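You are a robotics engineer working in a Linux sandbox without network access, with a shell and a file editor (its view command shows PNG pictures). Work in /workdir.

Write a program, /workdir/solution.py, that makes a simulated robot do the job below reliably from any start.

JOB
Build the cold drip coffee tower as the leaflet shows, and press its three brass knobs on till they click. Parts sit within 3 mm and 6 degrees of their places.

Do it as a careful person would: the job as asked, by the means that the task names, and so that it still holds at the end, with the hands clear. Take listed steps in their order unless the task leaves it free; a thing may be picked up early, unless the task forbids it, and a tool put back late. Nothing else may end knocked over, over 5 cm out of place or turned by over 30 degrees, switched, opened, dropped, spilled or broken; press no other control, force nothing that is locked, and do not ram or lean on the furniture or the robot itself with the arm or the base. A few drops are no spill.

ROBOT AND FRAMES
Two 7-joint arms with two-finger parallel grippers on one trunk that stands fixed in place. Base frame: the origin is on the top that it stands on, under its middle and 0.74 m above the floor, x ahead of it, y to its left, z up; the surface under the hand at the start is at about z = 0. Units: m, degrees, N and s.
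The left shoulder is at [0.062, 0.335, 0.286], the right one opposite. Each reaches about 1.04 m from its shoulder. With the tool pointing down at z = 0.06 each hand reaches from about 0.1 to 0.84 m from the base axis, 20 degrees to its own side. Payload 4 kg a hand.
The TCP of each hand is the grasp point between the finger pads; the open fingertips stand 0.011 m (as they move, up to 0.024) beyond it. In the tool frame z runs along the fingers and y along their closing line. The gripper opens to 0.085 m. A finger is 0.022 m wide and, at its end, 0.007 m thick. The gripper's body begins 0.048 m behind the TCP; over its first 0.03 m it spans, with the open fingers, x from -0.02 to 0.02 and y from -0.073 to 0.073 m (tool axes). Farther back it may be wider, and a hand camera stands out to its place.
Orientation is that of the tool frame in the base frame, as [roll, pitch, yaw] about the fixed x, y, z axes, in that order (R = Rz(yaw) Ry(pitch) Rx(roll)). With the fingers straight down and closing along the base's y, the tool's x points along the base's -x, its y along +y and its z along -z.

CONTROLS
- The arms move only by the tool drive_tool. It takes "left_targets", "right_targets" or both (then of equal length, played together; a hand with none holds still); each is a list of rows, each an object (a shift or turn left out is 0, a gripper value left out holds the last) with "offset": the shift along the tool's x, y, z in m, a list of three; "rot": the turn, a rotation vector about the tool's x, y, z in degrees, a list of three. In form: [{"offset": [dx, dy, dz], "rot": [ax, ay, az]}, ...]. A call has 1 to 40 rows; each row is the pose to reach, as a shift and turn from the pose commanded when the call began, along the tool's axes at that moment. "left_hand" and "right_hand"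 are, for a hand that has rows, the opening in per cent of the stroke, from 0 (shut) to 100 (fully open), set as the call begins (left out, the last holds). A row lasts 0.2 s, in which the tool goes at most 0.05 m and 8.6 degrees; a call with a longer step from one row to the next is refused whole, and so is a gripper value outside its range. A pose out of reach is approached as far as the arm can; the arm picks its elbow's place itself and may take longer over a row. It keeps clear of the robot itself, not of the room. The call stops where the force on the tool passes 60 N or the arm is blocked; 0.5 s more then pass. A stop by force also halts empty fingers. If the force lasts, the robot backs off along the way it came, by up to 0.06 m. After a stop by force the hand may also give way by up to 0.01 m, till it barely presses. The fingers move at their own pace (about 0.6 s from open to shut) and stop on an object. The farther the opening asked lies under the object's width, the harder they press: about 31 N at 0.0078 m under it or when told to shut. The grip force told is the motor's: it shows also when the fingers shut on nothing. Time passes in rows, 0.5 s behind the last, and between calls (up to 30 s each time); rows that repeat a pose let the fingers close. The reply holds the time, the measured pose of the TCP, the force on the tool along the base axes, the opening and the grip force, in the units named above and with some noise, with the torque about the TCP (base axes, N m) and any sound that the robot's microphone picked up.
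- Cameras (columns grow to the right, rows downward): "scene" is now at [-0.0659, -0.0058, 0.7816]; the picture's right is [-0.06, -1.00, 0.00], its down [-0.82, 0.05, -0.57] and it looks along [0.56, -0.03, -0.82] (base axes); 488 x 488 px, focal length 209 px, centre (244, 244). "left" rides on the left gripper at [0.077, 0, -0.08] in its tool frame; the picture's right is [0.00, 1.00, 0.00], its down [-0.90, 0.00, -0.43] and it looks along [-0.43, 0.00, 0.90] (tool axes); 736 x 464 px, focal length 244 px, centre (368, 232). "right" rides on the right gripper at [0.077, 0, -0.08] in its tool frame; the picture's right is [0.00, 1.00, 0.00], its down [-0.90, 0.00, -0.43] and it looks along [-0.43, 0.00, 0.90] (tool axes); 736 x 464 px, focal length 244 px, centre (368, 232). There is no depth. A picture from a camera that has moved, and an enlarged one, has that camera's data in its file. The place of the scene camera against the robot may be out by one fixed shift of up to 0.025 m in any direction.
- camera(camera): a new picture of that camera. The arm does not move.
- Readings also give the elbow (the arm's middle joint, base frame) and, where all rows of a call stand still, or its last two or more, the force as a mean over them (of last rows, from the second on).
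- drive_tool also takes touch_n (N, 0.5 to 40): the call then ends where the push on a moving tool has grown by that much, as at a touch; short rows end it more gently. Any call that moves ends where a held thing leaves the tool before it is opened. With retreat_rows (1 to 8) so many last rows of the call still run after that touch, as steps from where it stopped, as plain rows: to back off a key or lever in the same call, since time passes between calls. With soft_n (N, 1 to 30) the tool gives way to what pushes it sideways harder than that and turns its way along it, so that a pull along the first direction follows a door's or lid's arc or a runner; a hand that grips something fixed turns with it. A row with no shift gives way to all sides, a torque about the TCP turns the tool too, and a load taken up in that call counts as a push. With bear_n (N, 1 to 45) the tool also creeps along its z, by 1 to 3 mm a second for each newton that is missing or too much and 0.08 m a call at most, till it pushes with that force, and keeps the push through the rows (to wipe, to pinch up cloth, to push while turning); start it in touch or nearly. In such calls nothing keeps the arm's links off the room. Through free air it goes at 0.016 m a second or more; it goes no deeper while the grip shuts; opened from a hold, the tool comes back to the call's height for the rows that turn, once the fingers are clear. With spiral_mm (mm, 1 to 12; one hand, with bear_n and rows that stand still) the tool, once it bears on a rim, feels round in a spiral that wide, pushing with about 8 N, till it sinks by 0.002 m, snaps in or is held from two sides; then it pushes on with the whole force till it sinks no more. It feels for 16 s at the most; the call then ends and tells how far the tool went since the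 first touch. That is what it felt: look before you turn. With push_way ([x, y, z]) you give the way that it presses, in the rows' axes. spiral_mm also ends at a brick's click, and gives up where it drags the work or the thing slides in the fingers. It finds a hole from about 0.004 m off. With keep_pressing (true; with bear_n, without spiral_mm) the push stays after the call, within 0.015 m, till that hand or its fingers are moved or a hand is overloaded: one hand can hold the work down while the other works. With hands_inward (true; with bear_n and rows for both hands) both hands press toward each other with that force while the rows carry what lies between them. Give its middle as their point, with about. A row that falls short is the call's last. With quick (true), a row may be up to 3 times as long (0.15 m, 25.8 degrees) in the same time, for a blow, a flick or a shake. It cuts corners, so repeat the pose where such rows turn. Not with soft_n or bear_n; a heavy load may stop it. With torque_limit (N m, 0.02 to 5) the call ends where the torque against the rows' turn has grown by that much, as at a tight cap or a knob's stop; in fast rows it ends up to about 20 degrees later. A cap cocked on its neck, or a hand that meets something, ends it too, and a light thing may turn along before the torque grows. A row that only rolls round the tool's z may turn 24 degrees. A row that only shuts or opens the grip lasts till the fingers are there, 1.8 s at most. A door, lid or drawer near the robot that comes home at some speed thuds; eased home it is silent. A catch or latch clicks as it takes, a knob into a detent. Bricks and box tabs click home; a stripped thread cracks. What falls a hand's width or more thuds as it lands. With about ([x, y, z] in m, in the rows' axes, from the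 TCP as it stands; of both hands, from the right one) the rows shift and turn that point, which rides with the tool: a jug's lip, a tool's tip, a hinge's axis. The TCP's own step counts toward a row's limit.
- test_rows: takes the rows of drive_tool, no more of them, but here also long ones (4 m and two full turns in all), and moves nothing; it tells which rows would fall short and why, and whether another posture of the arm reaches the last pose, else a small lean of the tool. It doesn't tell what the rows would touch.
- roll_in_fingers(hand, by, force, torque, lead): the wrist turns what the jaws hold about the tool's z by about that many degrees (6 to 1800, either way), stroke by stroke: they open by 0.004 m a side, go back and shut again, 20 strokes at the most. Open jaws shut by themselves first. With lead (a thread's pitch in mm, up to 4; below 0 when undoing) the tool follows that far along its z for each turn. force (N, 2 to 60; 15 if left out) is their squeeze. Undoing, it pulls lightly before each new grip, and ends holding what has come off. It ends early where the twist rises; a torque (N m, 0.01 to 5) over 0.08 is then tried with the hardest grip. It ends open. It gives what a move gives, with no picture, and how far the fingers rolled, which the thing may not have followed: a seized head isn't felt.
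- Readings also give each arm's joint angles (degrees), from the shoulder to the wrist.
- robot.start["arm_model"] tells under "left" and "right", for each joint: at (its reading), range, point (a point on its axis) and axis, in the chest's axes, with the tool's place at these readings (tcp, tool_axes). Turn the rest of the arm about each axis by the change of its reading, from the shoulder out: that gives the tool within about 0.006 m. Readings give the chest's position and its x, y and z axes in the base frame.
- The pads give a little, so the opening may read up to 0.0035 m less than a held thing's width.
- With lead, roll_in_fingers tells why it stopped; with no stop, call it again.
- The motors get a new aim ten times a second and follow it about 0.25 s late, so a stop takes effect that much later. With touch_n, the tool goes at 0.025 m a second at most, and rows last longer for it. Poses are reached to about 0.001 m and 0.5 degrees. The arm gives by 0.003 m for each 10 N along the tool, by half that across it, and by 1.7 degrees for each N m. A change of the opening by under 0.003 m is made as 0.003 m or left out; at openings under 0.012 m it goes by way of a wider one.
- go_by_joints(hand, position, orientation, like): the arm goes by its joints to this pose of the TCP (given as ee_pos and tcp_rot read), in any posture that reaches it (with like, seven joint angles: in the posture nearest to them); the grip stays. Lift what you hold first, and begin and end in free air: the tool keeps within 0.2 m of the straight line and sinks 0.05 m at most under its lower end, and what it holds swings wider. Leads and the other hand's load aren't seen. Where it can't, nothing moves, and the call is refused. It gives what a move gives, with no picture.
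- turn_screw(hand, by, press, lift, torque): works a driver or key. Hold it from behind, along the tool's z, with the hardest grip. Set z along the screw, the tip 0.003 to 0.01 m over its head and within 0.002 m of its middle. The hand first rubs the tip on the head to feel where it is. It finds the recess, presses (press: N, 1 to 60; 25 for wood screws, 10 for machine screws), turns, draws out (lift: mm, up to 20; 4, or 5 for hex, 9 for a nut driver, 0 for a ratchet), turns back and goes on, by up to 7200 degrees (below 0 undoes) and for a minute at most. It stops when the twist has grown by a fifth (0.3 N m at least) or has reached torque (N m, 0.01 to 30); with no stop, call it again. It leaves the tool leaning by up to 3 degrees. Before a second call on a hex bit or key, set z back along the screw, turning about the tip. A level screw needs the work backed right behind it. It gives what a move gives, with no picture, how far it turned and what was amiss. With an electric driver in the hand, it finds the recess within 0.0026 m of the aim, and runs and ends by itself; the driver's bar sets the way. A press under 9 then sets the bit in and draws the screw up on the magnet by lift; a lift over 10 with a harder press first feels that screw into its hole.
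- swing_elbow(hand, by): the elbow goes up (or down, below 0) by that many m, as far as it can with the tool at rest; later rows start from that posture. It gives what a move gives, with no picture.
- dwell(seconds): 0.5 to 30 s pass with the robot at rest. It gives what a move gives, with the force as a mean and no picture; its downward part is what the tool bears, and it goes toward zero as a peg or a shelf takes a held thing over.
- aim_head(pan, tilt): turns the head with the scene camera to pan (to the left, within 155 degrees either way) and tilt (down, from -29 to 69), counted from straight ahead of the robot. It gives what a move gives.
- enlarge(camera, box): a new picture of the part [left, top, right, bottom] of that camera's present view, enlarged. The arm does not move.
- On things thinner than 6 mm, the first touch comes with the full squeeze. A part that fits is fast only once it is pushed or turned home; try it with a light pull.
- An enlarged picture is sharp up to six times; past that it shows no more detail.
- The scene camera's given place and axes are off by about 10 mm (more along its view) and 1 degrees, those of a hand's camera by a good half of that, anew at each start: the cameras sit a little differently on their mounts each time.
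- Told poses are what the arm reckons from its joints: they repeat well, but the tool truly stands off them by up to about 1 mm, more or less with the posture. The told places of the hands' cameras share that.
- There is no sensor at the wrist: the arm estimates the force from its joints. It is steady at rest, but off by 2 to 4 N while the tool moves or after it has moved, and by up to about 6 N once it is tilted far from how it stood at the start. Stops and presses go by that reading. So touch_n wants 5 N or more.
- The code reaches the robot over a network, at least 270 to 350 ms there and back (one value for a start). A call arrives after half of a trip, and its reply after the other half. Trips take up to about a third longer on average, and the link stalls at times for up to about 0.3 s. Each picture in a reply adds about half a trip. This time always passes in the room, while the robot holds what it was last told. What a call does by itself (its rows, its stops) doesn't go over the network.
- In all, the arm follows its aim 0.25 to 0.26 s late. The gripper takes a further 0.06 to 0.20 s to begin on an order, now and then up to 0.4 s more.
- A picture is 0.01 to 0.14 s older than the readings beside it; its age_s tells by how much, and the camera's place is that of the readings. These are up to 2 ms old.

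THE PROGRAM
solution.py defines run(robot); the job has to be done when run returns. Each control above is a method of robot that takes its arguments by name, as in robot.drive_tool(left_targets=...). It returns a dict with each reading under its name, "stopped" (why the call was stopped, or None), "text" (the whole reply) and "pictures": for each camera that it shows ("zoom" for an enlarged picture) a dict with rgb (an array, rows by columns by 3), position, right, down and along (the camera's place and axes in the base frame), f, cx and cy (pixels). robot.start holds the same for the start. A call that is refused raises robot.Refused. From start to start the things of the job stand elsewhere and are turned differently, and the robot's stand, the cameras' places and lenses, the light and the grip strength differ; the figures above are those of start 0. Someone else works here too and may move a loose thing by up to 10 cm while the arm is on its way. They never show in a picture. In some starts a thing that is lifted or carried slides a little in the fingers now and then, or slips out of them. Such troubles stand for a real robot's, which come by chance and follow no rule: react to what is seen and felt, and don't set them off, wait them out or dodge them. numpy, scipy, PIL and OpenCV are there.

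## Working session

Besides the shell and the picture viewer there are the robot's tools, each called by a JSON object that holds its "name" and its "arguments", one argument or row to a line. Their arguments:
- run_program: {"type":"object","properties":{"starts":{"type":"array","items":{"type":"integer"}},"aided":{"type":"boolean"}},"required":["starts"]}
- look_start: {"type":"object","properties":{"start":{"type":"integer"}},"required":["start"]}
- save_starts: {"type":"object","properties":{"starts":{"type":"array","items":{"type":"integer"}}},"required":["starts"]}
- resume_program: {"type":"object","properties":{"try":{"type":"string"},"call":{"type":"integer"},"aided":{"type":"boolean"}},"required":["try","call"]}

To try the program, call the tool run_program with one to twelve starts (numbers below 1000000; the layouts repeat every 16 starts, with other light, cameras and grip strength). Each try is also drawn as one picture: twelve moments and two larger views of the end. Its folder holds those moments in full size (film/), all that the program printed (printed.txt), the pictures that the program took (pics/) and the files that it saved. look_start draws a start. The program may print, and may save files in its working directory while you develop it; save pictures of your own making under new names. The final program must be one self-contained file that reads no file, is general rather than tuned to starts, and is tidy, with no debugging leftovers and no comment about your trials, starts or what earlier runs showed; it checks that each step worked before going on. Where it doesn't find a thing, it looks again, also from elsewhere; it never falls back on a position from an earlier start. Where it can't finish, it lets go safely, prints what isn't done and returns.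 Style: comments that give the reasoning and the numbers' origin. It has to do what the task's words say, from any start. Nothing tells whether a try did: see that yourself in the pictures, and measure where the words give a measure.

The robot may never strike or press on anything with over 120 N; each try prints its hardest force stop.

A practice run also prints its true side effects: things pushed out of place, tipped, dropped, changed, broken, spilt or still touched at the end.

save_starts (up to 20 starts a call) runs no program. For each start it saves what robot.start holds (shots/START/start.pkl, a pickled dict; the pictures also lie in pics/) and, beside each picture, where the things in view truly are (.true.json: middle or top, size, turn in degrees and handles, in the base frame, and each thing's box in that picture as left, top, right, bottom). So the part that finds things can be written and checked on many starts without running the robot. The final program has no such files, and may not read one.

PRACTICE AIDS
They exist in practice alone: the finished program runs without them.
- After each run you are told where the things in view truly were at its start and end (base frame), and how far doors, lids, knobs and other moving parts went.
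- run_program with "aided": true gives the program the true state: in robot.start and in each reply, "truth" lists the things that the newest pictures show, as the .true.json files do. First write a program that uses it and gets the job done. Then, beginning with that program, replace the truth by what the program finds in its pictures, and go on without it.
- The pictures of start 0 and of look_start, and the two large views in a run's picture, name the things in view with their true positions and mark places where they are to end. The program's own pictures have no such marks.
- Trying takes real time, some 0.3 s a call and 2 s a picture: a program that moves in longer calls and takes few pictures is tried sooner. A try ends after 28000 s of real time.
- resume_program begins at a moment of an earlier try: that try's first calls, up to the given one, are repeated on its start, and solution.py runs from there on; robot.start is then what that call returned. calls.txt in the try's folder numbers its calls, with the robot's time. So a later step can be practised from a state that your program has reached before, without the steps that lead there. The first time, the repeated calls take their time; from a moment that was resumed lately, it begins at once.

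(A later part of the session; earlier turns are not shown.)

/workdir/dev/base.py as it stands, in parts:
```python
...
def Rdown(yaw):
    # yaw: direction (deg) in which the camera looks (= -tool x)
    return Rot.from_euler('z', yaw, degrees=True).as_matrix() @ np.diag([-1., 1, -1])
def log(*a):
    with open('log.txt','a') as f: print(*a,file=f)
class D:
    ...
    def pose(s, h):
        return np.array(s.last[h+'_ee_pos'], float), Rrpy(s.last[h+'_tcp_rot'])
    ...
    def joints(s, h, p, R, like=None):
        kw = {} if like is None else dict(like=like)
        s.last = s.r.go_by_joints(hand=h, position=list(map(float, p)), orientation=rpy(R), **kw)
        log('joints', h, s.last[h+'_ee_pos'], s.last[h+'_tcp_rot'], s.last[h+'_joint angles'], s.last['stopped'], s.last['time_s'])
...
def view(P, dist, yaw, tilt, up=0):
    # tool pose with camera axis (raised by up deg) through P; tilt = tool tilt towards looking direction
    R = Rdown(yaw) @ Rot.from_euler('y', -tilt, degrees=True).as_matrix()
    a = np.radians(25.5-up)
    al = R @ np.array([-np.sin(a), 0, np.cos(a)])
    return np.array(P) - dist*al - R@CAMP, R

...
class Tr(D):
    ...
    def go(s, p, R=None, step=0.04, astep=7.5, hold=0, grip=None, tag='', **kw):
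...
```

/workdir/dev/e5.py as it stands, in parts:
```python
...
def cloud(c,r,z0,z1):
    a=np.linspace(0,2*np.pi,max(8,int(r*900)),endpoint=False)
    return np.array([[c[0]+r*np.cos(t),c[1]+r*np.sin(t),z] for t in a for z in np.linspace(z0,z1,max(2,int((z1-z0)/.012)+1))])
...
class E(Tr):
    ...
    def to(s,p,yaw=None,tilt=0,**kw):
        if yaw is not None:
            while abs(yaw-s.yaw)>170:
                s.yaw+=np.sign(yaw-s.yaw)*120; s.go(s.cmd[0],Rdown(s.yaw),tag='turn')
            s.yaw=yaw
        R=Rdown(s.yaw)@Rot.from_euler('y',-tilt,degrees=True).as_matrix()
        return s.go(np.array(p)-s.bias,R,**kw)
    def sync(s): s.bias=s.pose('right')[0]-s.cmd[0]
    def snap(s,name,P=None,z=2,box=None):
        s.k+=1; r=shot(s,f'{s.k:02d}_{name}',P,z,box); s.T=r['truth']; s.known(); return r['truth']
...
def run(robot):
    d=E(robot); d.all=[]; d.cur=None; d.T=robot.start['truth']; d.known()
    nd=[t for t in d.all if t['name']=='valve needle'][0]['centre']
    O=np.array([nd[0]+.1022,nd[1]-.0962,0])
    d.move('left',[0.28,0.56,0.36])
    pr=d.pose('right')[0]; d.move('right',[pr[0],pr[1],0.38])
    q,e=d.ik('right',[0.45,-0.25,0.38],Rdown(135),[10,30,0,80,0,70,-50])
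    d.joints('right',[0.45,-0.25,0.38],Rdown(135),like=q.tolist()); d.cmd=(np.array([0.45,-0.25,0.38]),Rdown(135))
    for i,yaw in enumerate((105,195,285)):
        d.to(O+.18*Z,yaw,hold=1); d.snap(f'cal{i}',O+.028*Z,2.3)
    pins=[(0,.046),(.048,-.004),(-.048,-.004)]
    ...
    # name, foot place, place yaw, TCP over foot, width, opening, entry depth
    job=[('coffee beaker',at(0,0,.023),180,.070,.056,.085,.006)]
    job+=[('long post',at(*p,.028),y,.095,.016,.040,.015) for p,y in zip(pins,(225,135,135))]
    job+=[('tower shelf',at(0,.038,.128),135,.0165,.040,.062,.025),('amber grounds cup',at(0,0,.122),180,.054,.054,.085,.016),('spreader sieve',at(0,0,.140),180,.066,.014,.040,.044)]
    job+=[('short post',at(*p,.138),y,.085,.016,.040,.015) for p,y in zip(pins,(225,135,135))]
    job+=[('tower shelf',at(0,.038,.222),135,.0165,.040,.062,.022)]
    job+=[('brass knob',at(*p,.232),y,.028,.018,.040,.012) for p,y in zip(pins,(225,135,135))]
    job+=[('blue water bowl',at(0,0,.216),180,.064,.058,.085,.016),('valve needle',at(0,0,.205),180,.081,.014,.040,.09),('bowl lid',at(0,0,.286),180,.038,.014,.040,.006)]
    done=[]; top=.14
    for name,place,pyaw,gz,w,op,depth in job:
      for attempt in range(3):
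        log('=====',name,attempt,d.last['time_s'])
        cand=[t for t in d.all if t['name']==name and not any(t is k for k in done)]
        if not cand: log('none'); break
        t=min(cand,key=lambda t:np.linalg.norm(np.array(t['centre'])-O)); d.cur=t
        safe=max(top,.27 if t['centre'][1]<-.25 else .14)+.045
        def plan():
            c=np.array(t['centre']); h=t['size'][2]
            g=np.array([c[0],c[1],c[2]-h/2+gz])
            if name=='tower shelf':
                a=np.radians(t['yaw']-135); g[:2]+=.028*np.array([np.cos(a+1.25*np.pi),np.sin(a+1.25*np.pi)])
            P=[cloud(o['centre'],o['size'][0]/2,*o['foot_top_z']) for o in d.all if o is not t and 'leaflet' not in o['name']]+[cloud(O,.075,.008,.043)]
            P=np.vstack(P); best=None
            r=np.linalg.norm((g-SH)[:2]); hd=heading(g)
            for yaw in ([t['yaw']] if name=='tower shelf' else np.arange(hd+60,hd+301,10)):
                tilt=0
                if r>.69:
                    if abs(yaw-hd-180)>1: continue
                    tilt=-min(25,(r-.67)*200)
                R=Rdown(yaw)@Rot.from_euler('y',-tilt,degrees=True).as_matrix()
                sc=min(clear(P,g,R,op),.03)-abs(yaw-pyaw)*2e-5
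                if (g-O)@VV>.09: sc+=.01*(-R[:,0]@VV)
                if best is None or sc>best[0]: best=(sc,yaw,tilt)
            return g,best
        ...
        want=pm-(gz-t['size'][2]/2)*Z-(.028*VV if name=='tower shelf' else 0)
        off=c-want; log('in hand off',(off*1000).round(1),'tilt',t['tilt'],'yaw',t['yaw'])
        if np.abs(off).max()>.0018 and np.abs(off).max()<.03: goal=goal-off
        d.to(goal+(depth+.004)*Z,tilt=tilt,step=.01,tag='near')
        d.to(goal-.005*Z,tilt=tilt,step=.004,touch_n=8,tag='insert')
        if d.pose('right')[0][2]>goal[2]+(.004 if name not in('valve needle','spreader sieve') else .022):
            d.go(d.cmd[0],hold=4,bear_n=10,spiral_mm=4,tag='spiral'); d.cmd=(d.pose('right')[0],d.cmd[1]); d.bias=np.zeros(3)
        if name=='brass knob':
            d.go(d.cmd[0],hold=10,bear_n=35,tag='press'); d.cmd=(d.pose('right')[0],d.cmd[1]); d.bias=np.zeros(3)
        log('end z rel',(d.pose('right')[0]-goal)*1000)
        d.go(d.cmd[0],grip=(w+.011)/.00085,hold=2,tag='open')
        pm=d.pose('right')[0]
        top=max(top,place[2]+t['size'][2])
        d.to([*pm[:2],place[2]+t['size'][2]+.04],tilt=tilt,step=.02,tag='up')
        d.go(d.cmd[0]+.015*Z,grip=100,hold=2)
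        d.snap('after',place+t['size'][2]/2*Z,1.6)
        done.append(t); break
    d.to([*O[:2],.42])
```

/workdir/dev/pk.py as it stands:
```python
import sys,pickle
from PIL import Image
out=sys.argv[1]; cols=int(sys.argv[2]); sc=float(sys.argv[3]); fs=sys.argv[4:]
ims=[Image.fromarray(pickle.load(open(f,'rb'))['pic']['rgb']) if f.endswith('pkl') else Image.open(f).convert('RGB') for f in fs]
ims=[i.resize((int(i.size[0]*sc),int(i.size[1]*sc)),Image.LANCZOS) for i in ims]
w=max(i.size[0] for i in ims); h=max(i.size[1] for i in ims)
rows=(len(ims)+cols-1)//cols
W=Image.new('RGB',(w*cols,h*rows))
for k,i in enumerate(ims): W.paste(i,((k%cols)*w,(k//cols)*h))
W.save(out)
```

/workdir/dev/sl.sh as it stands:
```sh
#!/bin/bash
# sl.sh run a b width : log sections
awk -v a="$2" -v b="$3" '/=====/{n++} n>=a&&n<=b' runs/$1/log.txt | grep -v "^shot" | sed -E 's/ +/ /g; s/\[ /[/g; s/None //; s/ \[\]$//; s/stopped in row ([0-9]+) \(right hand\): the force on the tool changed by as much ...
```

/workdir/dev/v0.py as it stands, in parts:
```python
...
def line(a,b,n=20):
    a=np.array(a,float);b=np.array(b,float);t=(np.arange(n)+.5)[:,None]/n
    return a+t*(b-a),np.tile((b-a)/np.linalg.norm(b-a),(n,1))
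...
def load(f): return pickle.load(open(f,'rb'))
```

View /workdir/pics/m1.png

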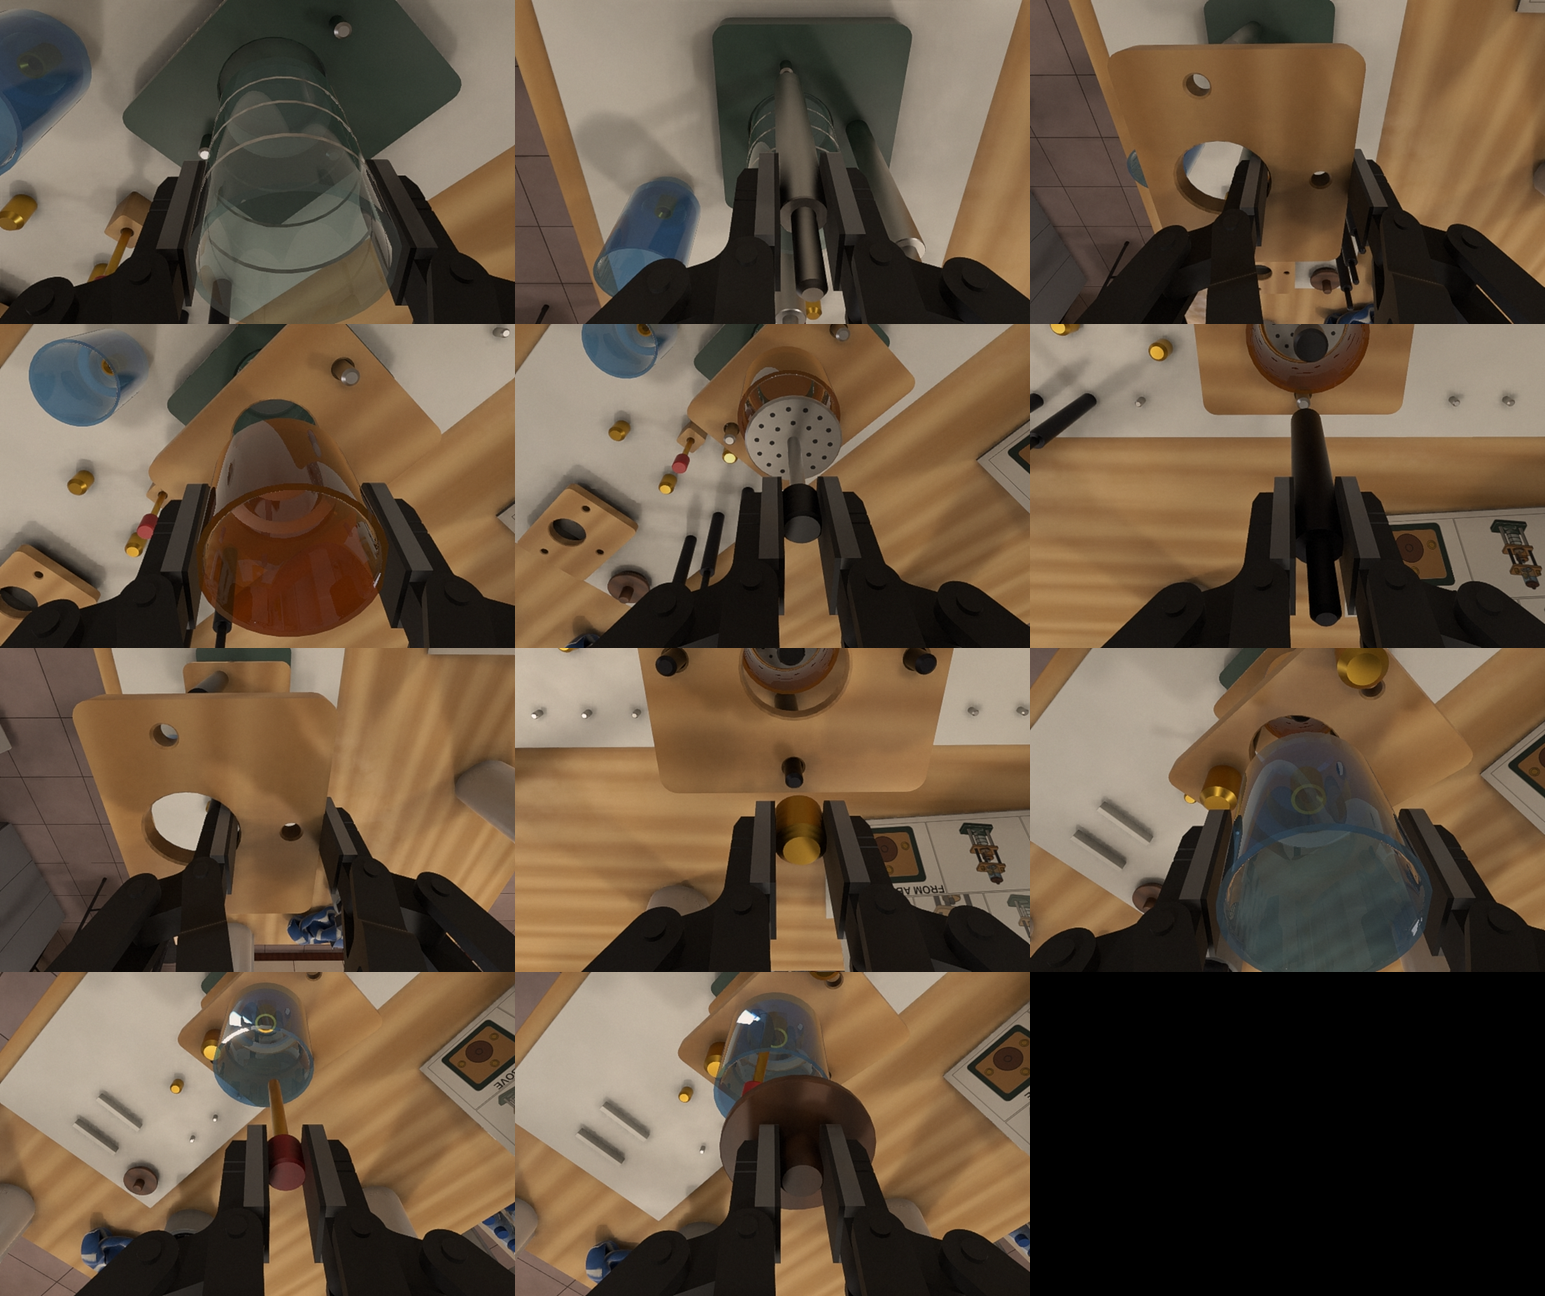

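```bash
cd /workdir; grep -n "" runs/010_start18/calls.txt | sed -n '196,206p' | cut -c1-150; python - <<'E'
s=open('/workdir/dev/e5.py').read()
s=s.replace("""    def sync(s)""","""    def go(s,p,R=None,**kw):
        r=Tr.go(s,p,R,**kw); pm,Rm=s.pose('right')
        if r['stopped']: s.cmd=(pm,Rm if np.linalg.norm(Rot.from_matrix(Rm@s.cmd[1].T).as_rotvec())>.03 else s.cmd[1]); s.bias=np.zeros(3)
        elif 'bear_n' not in kw and np.linalg.norm(pm-p)>.003 and abs(r['right_wrist_force'][2])<7:
            s.cmd=(pm,s.cmd[1]); s.bias=np.zeros(3); r=Tr.go(s,p,R,tag='again')
        return r
    def sync(s)""")
a=s.index("    nd=[t for"); b=s.index("    pins=[")
s=s[:a]+"""    O=np.array([.4742,-.1348,0]); d.yaw=135.; d.cmd=(d.cmd[0],Rdown(135))
    for k,yaw in enumerate((90,180,270)):
        d.to([.36,-.02,.33],yaw,grip=47)
        for j,box in enumerate(([170,40,330,200],)):
            r=robot.camera(camera='scene'); pic=r['pictures']['scene']
            v=np.array([.36,-.02,.45])-pic['position']; u=pic['cx']+pic['f']*(v@pic['right'])/(v@pic['along']); w=pic['cy']+pic['f']*(v@pic['down'])/(v@pic['along'])
            r=robot.enlarge(camera='scene',box=[int(u)-70,int(w)-70,int(u)+70,int(w)+70]); pickle.dump(dict(pic=r['pictures']['zoom'],p=d.pose('right')[0],R=d.pose('right')[1]),open(f'wrist{k}.pkl','wb'))
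    p,RR=view([0.36,-.02,0.45],0.42,-70,65)
    try:
        d.joints('left',p,RR)
        for k,yaw in enumerate((290,200,110)):
            d.to([.36,-.02,.33],yaw,hold=1)
            r=robot.enlarge(camera='left',box=[184,116,552,348]); pickle.dump(dict(pic=r['pictures']['zoom'],p=d.pose('right')[0],R=d.pose('right')[1]),open(f'side{k}.pkl','wb'))
        d.joints('left',[0.28,0.56,0.36],Rdown(0))
    except robot.Refused as e: log('refused',e)
    d.snap('all',box=[0,0,736,464])
"""+s[b:]
s=s.replace("    done=[]; top=.14","    done=[]; top=.245; job=job[11:]; third=dict(name='brass knob',centre=[0,0,0])")
s=s.replace("cloud(O,.075,.008,.043)]","cloud(O,.075,.008,.043),cloud(O,.09,.12,.25)]")
s=s.replace("if not cand: log('none'); break","cand=[t for t in cand if t['centre'][2]<.1]\n        if not cand: log('none'); break")
s=s.replace("d.go(d.cmd[0],hold=10,bear_n=35,tag='press')","d.go(d.cmd[0],hold=6,bear_n=12,tag='press12'); d.go(d.cmd[0],hold=6,bear_n=20,tag='press20'); d.go(d.cmd[0],hold=6,bear_n=28,tag='press28')")
s=s.replace("        d.to([*pm[:2],place[2]+t","        d.cmd=(pm,d.cmd[1]); d.to([*pm[:2],place[2]+t")
open('/workdir/dev/e6.py','w').write(s)
E
cat dev/base.py dev/e6.py > solution.py
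```

```text
196:196 332.6 s drive_tool
197:197 333.0 s enlarge
198:198 335.4 s drive_tool
199:199 338.3 s drive_tool
200:200 339.5 s drive_tool
201:201 339.8 s enlarge
202:202 341.4 s drive_tool
203:203 344.1 s drive_tool
204:204 345.7 s drive_tool
205:205 347.0 s drive_tool
206:206 348.4 s drive_tool
```

{"name": "resume_program", "arguments": {
  "try": "010_start18",
  "call": 207,
  "aided": true
}}

```text
start 18: the program ran to its end; ended at 586 s after 139 calls; force stops 0; side effects: none; picture: runs/011_start18/film.png
truly, at the start (base frame, m): long post middle [0.591, -0.399, 0.071], turned 135.0 degrees; short post middle [0.286, -0.095, 0.061], turned 135.0 degrees; long post middle [0.552, -0.361, 0.071], turned 135.0 degrees; short post middle [0.247, -0.057, 0.061], turned 135.0 degrees; long post middle [0.513, -0.322, 0.071], turned 135.0 degrees; short post middle [0.209, -0.018, 0.061], turned 135.0 degrees; tower shelf middle [0.72, -0.369, 0.027], turned 135.0 degrees; tower shelf middle [0.235, 0.115, 0.027], turned 135.0 degrees; coffee beaker middle [0.636, -0.092, 0.05], turned 51.0 degrees; amber grounds cup middle [0.746, -0.203, 0.039], turned -29.0 degrees; spreader sieve middle [0.589, -0.225, 0.037], turned -32.0 degrees; blue water bowl middle [0.489, -0.008, 0.046], turned 140.0 degrees; valve needle middle [0.371, -0.039, 0.045], turned 135.0 degrees; bowl lid middle [0.127, 0.076, 0.022], turned -134.0 degrees; brass knob middle [0.347, -0.078, 0.018], turned -32.0 degrees; brass knob middle [0.376, 0.041, 0.018], turned 107.0 degrees
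truly, at the end (base frame, m): long post middle [0.511, -0.165, 0.091], turned 54.0 degrees; short post middle [0.441, -0.167, 0.191], turned 63.0 degrees; long post middle [0.443, -0.098, 0.091], turned 123.0 degrees; short post middle [0.443, -0.097, 0.191], turned 124.0 degrees; long post middle [0.441, -0.167, 0.091], turned 57.0 degrees; tower shelf middle [0.466, -0.143, 0.133], turned 135.0 degrees; tower shelf middle [0.465, -0.143, 0.227], turned 135.0 degrees; coffee beaker middle [0.474, -0.135, 0.065], turned 49.0 degrees; amber grounds cup middle [0.474, -0.134, 0.153], turned -41.0 degrees; spreader sieve middle [0.474, -0.135, 0.17], turned -43.0 degrees; blue water bowl middle [0.475, -0.134, 0.254], turned 134.0 degrees; valve needle middle [0.475, -0.136, 0.255], turned 110.0 degrees; bowl lid middle [0.474, -0.134, 0.299], turned -174.0 degrees; brass knob middle [0.441, -0.167, 0.242], turned -30.0 degrees; brass knob middle [0.443, -0.097, 0.242], turned 12.0 degrees; brass knob middle [0.511, -0.165, 0.242], turned -89.0 degrees
```

```bash
cd /workdir; dev/sl.sh 011_start18 1 9 150 | grep -E "=====|insert|press|spiral|open|again|^up|end z|BAD|MOVED|in hand"; python dev/pk.py pics/m1.png 3 0.7 runs/011_start18/side?.pkl runs/011_start18/wrist?.pkl
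```

```text
===== brass knob 0 388.4
in hand off [-1.2 -0.2 0.2] tilt 0 yaw -29.0
insert [0.4417 -0.1676 0.2556] err [0.4 0.6 6.4] [0.14 -0.14 -0.2 ] F [-1.2, -1.9, 0.6] w 0.0176 42.0 TOUCH6 2.2 ["TOUCH6"]
press12 [0.4421 -0.167 0.262 ] err [0.3 0.1 -0.3] [0.21 -0.5 -0.2 ] F [-3.2, -2.6, 11.6] w 0.0176 42.2 2.3
press20 [0.4421 -0.167 0.262 ] err [1. 0.6 -1.2] [0.28 -0.71 -0.1 ] F [-4.4, -2.4, 20.4] w 0.0176 41.7 2.2 ['heard: snap']
press28 [0.4421 -0.167 0.262 ] err [1.4 1.3 -5.7] [0.49 -0.92 -0.1 ] F [-4.3, -1.6, 26.7] w 0.0176 41.4 2.2
end z rel [1.82691193 1.62691193 -3.7 ]
open [0.4435 -0.1657 0.2563] err [0. 0.1 0. ] [0.49 -0.92 -0.1 ] F [-2.3, -0.1, -0.6] w 0.0284 0.0 2.1
up [0.4435 -0.1656 0.291 ] err [-1.9 -2.4 -15.1] [0.14 -0. -0.1 ] F [2.4, -1.0, -3.5] w 0.0284 0.1 1.3
again [0.4435 -0.1656 0.291 ] err [-0.4 0.4 0.7] [0.21 0.07 -0.1 ] F [-0.1, -0.9, -2.9] w 0.0284 0.0 1.1
===== brass knob 0 426.0
in hand off [-0.8 0.6 -0.4] tilt 0 yaw 13.0
insert [0.4427 -0.0987 0.2548] err [0.7 0.5 6.9] [0.21 -0.21 0.2 ] F [1.3, -0.4, -1.7] w 0.018 41.9 TOUCH6 2.4 ["TOUCH6"]
press12 [0.4434 -0.0982 0.2617] err [-0.2 0.5 -1.3] [0.28 -0.42 0.2 ] F [0.2, -2.4, 12.7] w 0.018 42.0 2.2 ['heard: snap']
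press20 [0.4434 -0.0982 0.2617] err [0.8 0.9 -1.4] [0.57 -0.71 0.2 ] F [-1.0, -1.9, 19.1] w 0.018 41.7 2.3
press28 [0.4434 -0.0982 0.2617] err [1.1 1.3 -5.6] [0.5 -0.78 0.2 ] F [-1.8, -1.6, 27.4] w 0.018 41.6 2.2
end z rel [1.41269837 1.13044738 -3.9 ]
open [0.4445 -0.0969 0.2561] err [0. 0. 0.] [0.43 -0.71 0.2 ] F [-0.8, -1.1, -1.4] w 0.0288 0.1 2.1
up [0.4445 -0.0969 0.291 ] err [-1.6 -1.6 -16.8] [0.07 -0.21 0.2 ] F [-1.0, -1.7, -3.7] w 0.0288 0.1 1.3
again [0.4445 -0.0969 0.291 ] err [-0.5 0.1 -0.3] [0.07 -0.21 0.2 ] F [0.5, 0.5, -3.6] w 0.0288 0.0 1.0
===== brass knob 0 462.2
in hand off [-206.1 163.6 -206.2] tilt 0 yaw -106.0
insert [0.5111 -0.1662 0.2556] err [-0.1 0.3 6.2] [0.14 -0. -0.3 ] F [1.0, 0.6, -1.0] w 0.0176 41.2 TOUCH6 2.3 ["TOUCH6"]
press12 [0.511 -0.1659 0.2618] err [1.2 0.3 -1. ] [0.35 -0.35 -0.3 ] F [-2.1, 0.8, 11.0] w 0.0176 41.6 2.2 ['heard: snap']
press20 [0.511 -0.1659 0.2618] err [2. 1.1 -1.4] [0.49 -0.78 -0.3 ] F [-2.4, 0.0, 20.5] w 0.0176 42.0 2.3
press28 [0.511 -0.1659 0.2618] err [2.4 1. -5.6] [0.42 -0.85 -0.3 ] F [-0.1, -1.4, 27.3] w 0.0176 41.7 2.2
end z rel [2.43044738 1.01269837 -3.8 ]
open [0.5134 -0.1649 0.2562] err [0.2 0.1 -0.3] [0.28 -0.71 -0.3 ] F [3.0, -0.7, -1.5] w 0.0288 0.2 2.3
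up [0.5136 -0.1648 0.291 ] err [-2.7 -1.7 -18.4] [-0.07 -0.21 -0.3 ] F [0.4, -1.7, -3.5] w 0.0288 0.1 1.3
again [0.5136 -0.1648 0.291 ] err [-0.3 0.2 0.7] [-0.07 -0.21 -0.3 ] F [0.3, -0.9, -3.4] w 0.0288 0.0 1.1
===== blue water bowl 0 497.1
in hand off [0.3 0.1 -1.4] tilt 0 yaw 143.0
insert [0.4745 -0.135 0.2751] err [0.2 0.1 6.1] [-0. -0.1 -0.1] F [1.3, -1.5, -1.0] w 0.0576 41.1 TOUCH7 2.5 ["TOUCH7"]
end z rel [0.5 -0.1 1.2]
open [0.4747 -0.1349 0.2812] err [0. 0. 0.] [-0. -0.1 -0.1] F [1.6, -1.3, -1.4] w 0.0696 0.1 1.7
up [0.4747 -0.1349 0.332 ] err [-0.6 0.1 0.7] [0.1 -0.2 -0.1] F [-1.2, -2.3, -4.8] w 0.0696 0.2 1.5
===== valve needle 0 524.3
in hand off [0.2 -0.3 -0.2] tilt 0 yaw 132.0
insert [0.4746 -0.1348 0.2807] err [0.2 0.6 20.2] [0.1 0.2 0.2] F [-2.0, -0.8, -0.3] w 0.014 42.3 TOUCH22 5.3 ["TOUCH22"]
end z rel [0.6 0.6 14.9]
open [0.4748 -0.1342 0.3009] err [-0.1 -0.1 0. ] [0.1 0.2 0.2] F [-1.8, -0.9, -1.1] w 0.0248 0.0 1.6
up [0.4747 -0.1343 0.315 ] err [-0.4 -0.2 -0.3] [0.1 0.2 0.2] F [1.1, -0.6, -5.1] w 0.0248 0.1 1.1
===== bowl lid 0 555.3
in hand off [-0.6 0.6 -0.2] tilt 0 yaw -174.0
insert [0.4742 -0.1347 0.3192] err [0.3 0.1 3.7] [-0.1 -0.2 0.1] F [1.6, -1.3, -0.3] w 0.016 42.1 TOUCH4 2.0 ["TOUCH4"]
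end z rel [0.3 0.2 -1.1]
open [0.4745 -0.1346 0.3229] err [-0.1 0. 0. ] [-0.1 -0.2 0.1] F [1.8, -1.3, -0.9] w 0.0252 0.0 1.6
up [0.4744 -0.1346 0.354 ] err [-0.7 0. 0.3] [-0.1 -0.2 0.1] F [1.7, -2.2, -2.8] w 0.0252 0.1 1.3
```

View /workdir/pics/m1.png

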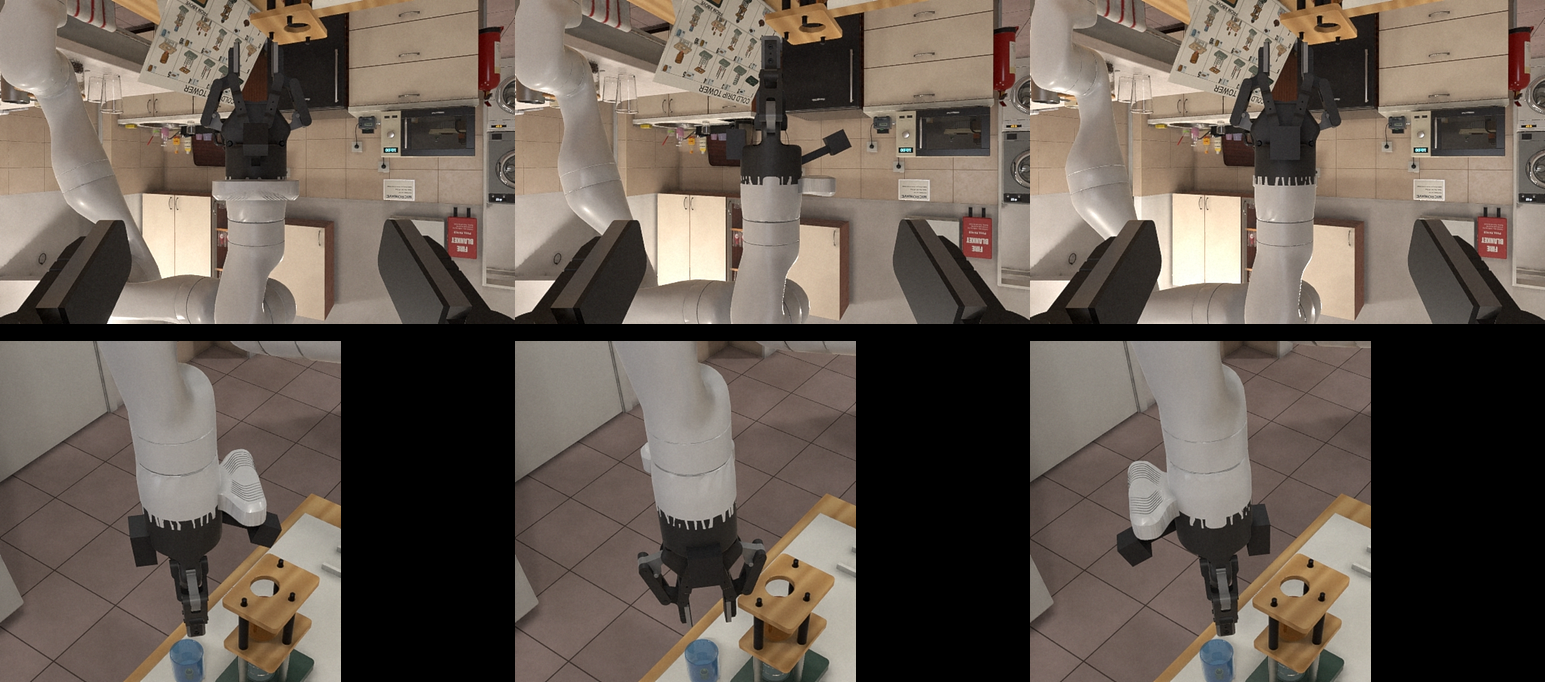

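```bash
cd /workdir
python - <<'E'
import pickle,numpy as np,cv2
ims=[]
for k,ax in ((1,0),(0,1)):
    d=pickle.load(open(f'runs/011_start18/side{k}.pkl','rb')); p=d['pic']; im=cv2.resize(p['rgb'],None,fx=2,fy=2,interpolation=cv2.INTER_CUBIC)
    im=(255*(im/255.)**.6).astype(np.uint8)
    def pr(q):
        v=d['p']+d['R']@q-p['position']; return tuple(int(2*x) for x in(p['cx']+p['f']*(v@p['right'])/(v@p['along']),p['cy']+p['f']*(v@p['down'])/(v@p['along'])))
    for a in range(-100,101,20):
        q0=np.zeros(3);q1=np.zeros(3);q0[ax]=q1[ax]=a/1e3;q0[2]=.02;q1[2]=-.36
        cv2.line(im,pr(q0),pr(q1),(0,255,0),1); cv2.putText(im,str(a),pr(q0),0,.35,(255,0,0))
    for z in range(20,-361,-20):
        q0=np.zeros(3);q1=np.zeros(3);q0[ax]=-.1;q1[ax]=.1;q0[2]=q1[2]=z/1e3
        cv2.line(im,pr(q0),pr(q1),(0,255,0),1); cv2.putText(im,str(z),pr(q0),0,.4,(255,0,0))
    ims.append(im[40:,400:1080])
cv2.imwrite('pics/m1.png',np.hstack(ims)[:,:,::-1])
E
```

```text
(no output)
```

View /workdir/pics/m1.png

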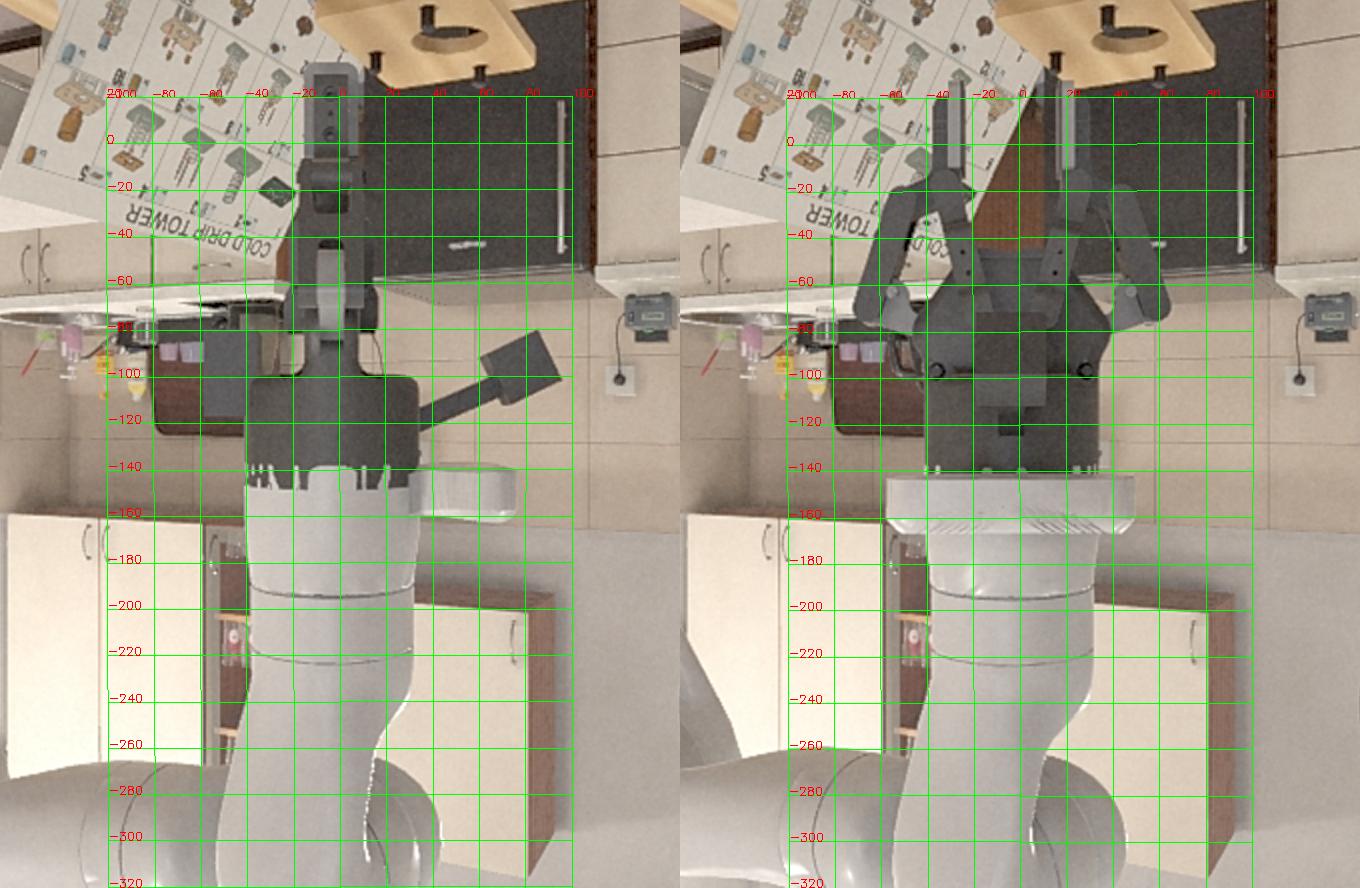

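```bash
cd /workdir
python dev/pk.py pics/m1.png 4 0.5 runs/008_start*/survey3.pkl; python - <<'E'
import pickle,glob,numpy as np,cv2
for r in sorted(glob.glob('runs/008_start*'))[:12]:
    out=[]
    for f in ['cal0','cal2','survey0','survey2','survey4']:
        im=pickle.load(open(f'{r}/{f}.pkl','rb'))['pic']['rgb'].astype(np.float32)
        px=im.reshape(-1,3); m=(px.min(1)>0.75*px.max(1))&(px.max(1)>90)
        g=cv2.GaussianBlur(im,(0,0),.8); gr=np.linalg.norm(g[:,2:]-g[:,:-2],axis=2)/2
        out.append(f"{np.percentile(px[m],70,axis=0).round().astype(int)} {np.median(gr):.2f}")
    print(r[-7:],*out)
E
```

```text
_start1 [150 144 138] 1.06 [147 141 135] 1.03 [138 131 126] 1.05 [155 148 141] 1.09 [158 151 145] 1.17
start10 [158 152 138] 0.90 [160 154 140] 0.87 [153 147 134] 0.94 [156 150 136] 0.95 [152 146 133] 1.04
start11 [186 173 164] 0.50 [174 162 154] 0.48 [205 191 181] 0.59 [173 161 152] 0.53 [183 170 162] 0.70
start15 [189 184 168] 1.19 [174 169 155] 1.14 [177 171 157] 1.25 [169 163 149] 1.21 [182 176 161] 1.33
start16 [182 178 173] 0.57 [169 165 161] 0.55 [187 183 179] 0.63 [176 172 167] 0.65 [179 175 171] 0.76
start22 [156 160 158] 1.24 [160 164 162] 1.21 [152 155 154] 1.29 [145 148 146] 1.30 [154 157 156] 1.41
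_start3 [179 168 156] 0.49 [179 168 156] 0.49 [172 161 150] 0.54 [172 161 149] 0.58 [161 150 140] 0.65
start30 [221 204 182] 0.62 [223 206 184] 0.60 [216 199 177] 0.68 [213 196 174] 0.68 [230 212 190] 0.75
_start4 [172 160 144] 0.76 [180 168 152] 0.76 [178 165 149] 0.84 [178 165 149] 0.81 [187 173 157] 0.92
_start5 [149 139 121] 0.75 [157 147 127] 0.76 [170 159 138] 0.83 [149 139 120] 0.82 [145 135 117] 0.87
_start7 [168 164 156] 0.67 [162 157 150] 0.66 [155 151 144] 0.70 [143 139 132] 0.68 [150 146 140] 0.82
_start8 [183 169 151] 0.49 [190 176 157] 0.49 [182 169 151] 0.57 [202 187 166] 0.57 [182 168 150] 0.63
```

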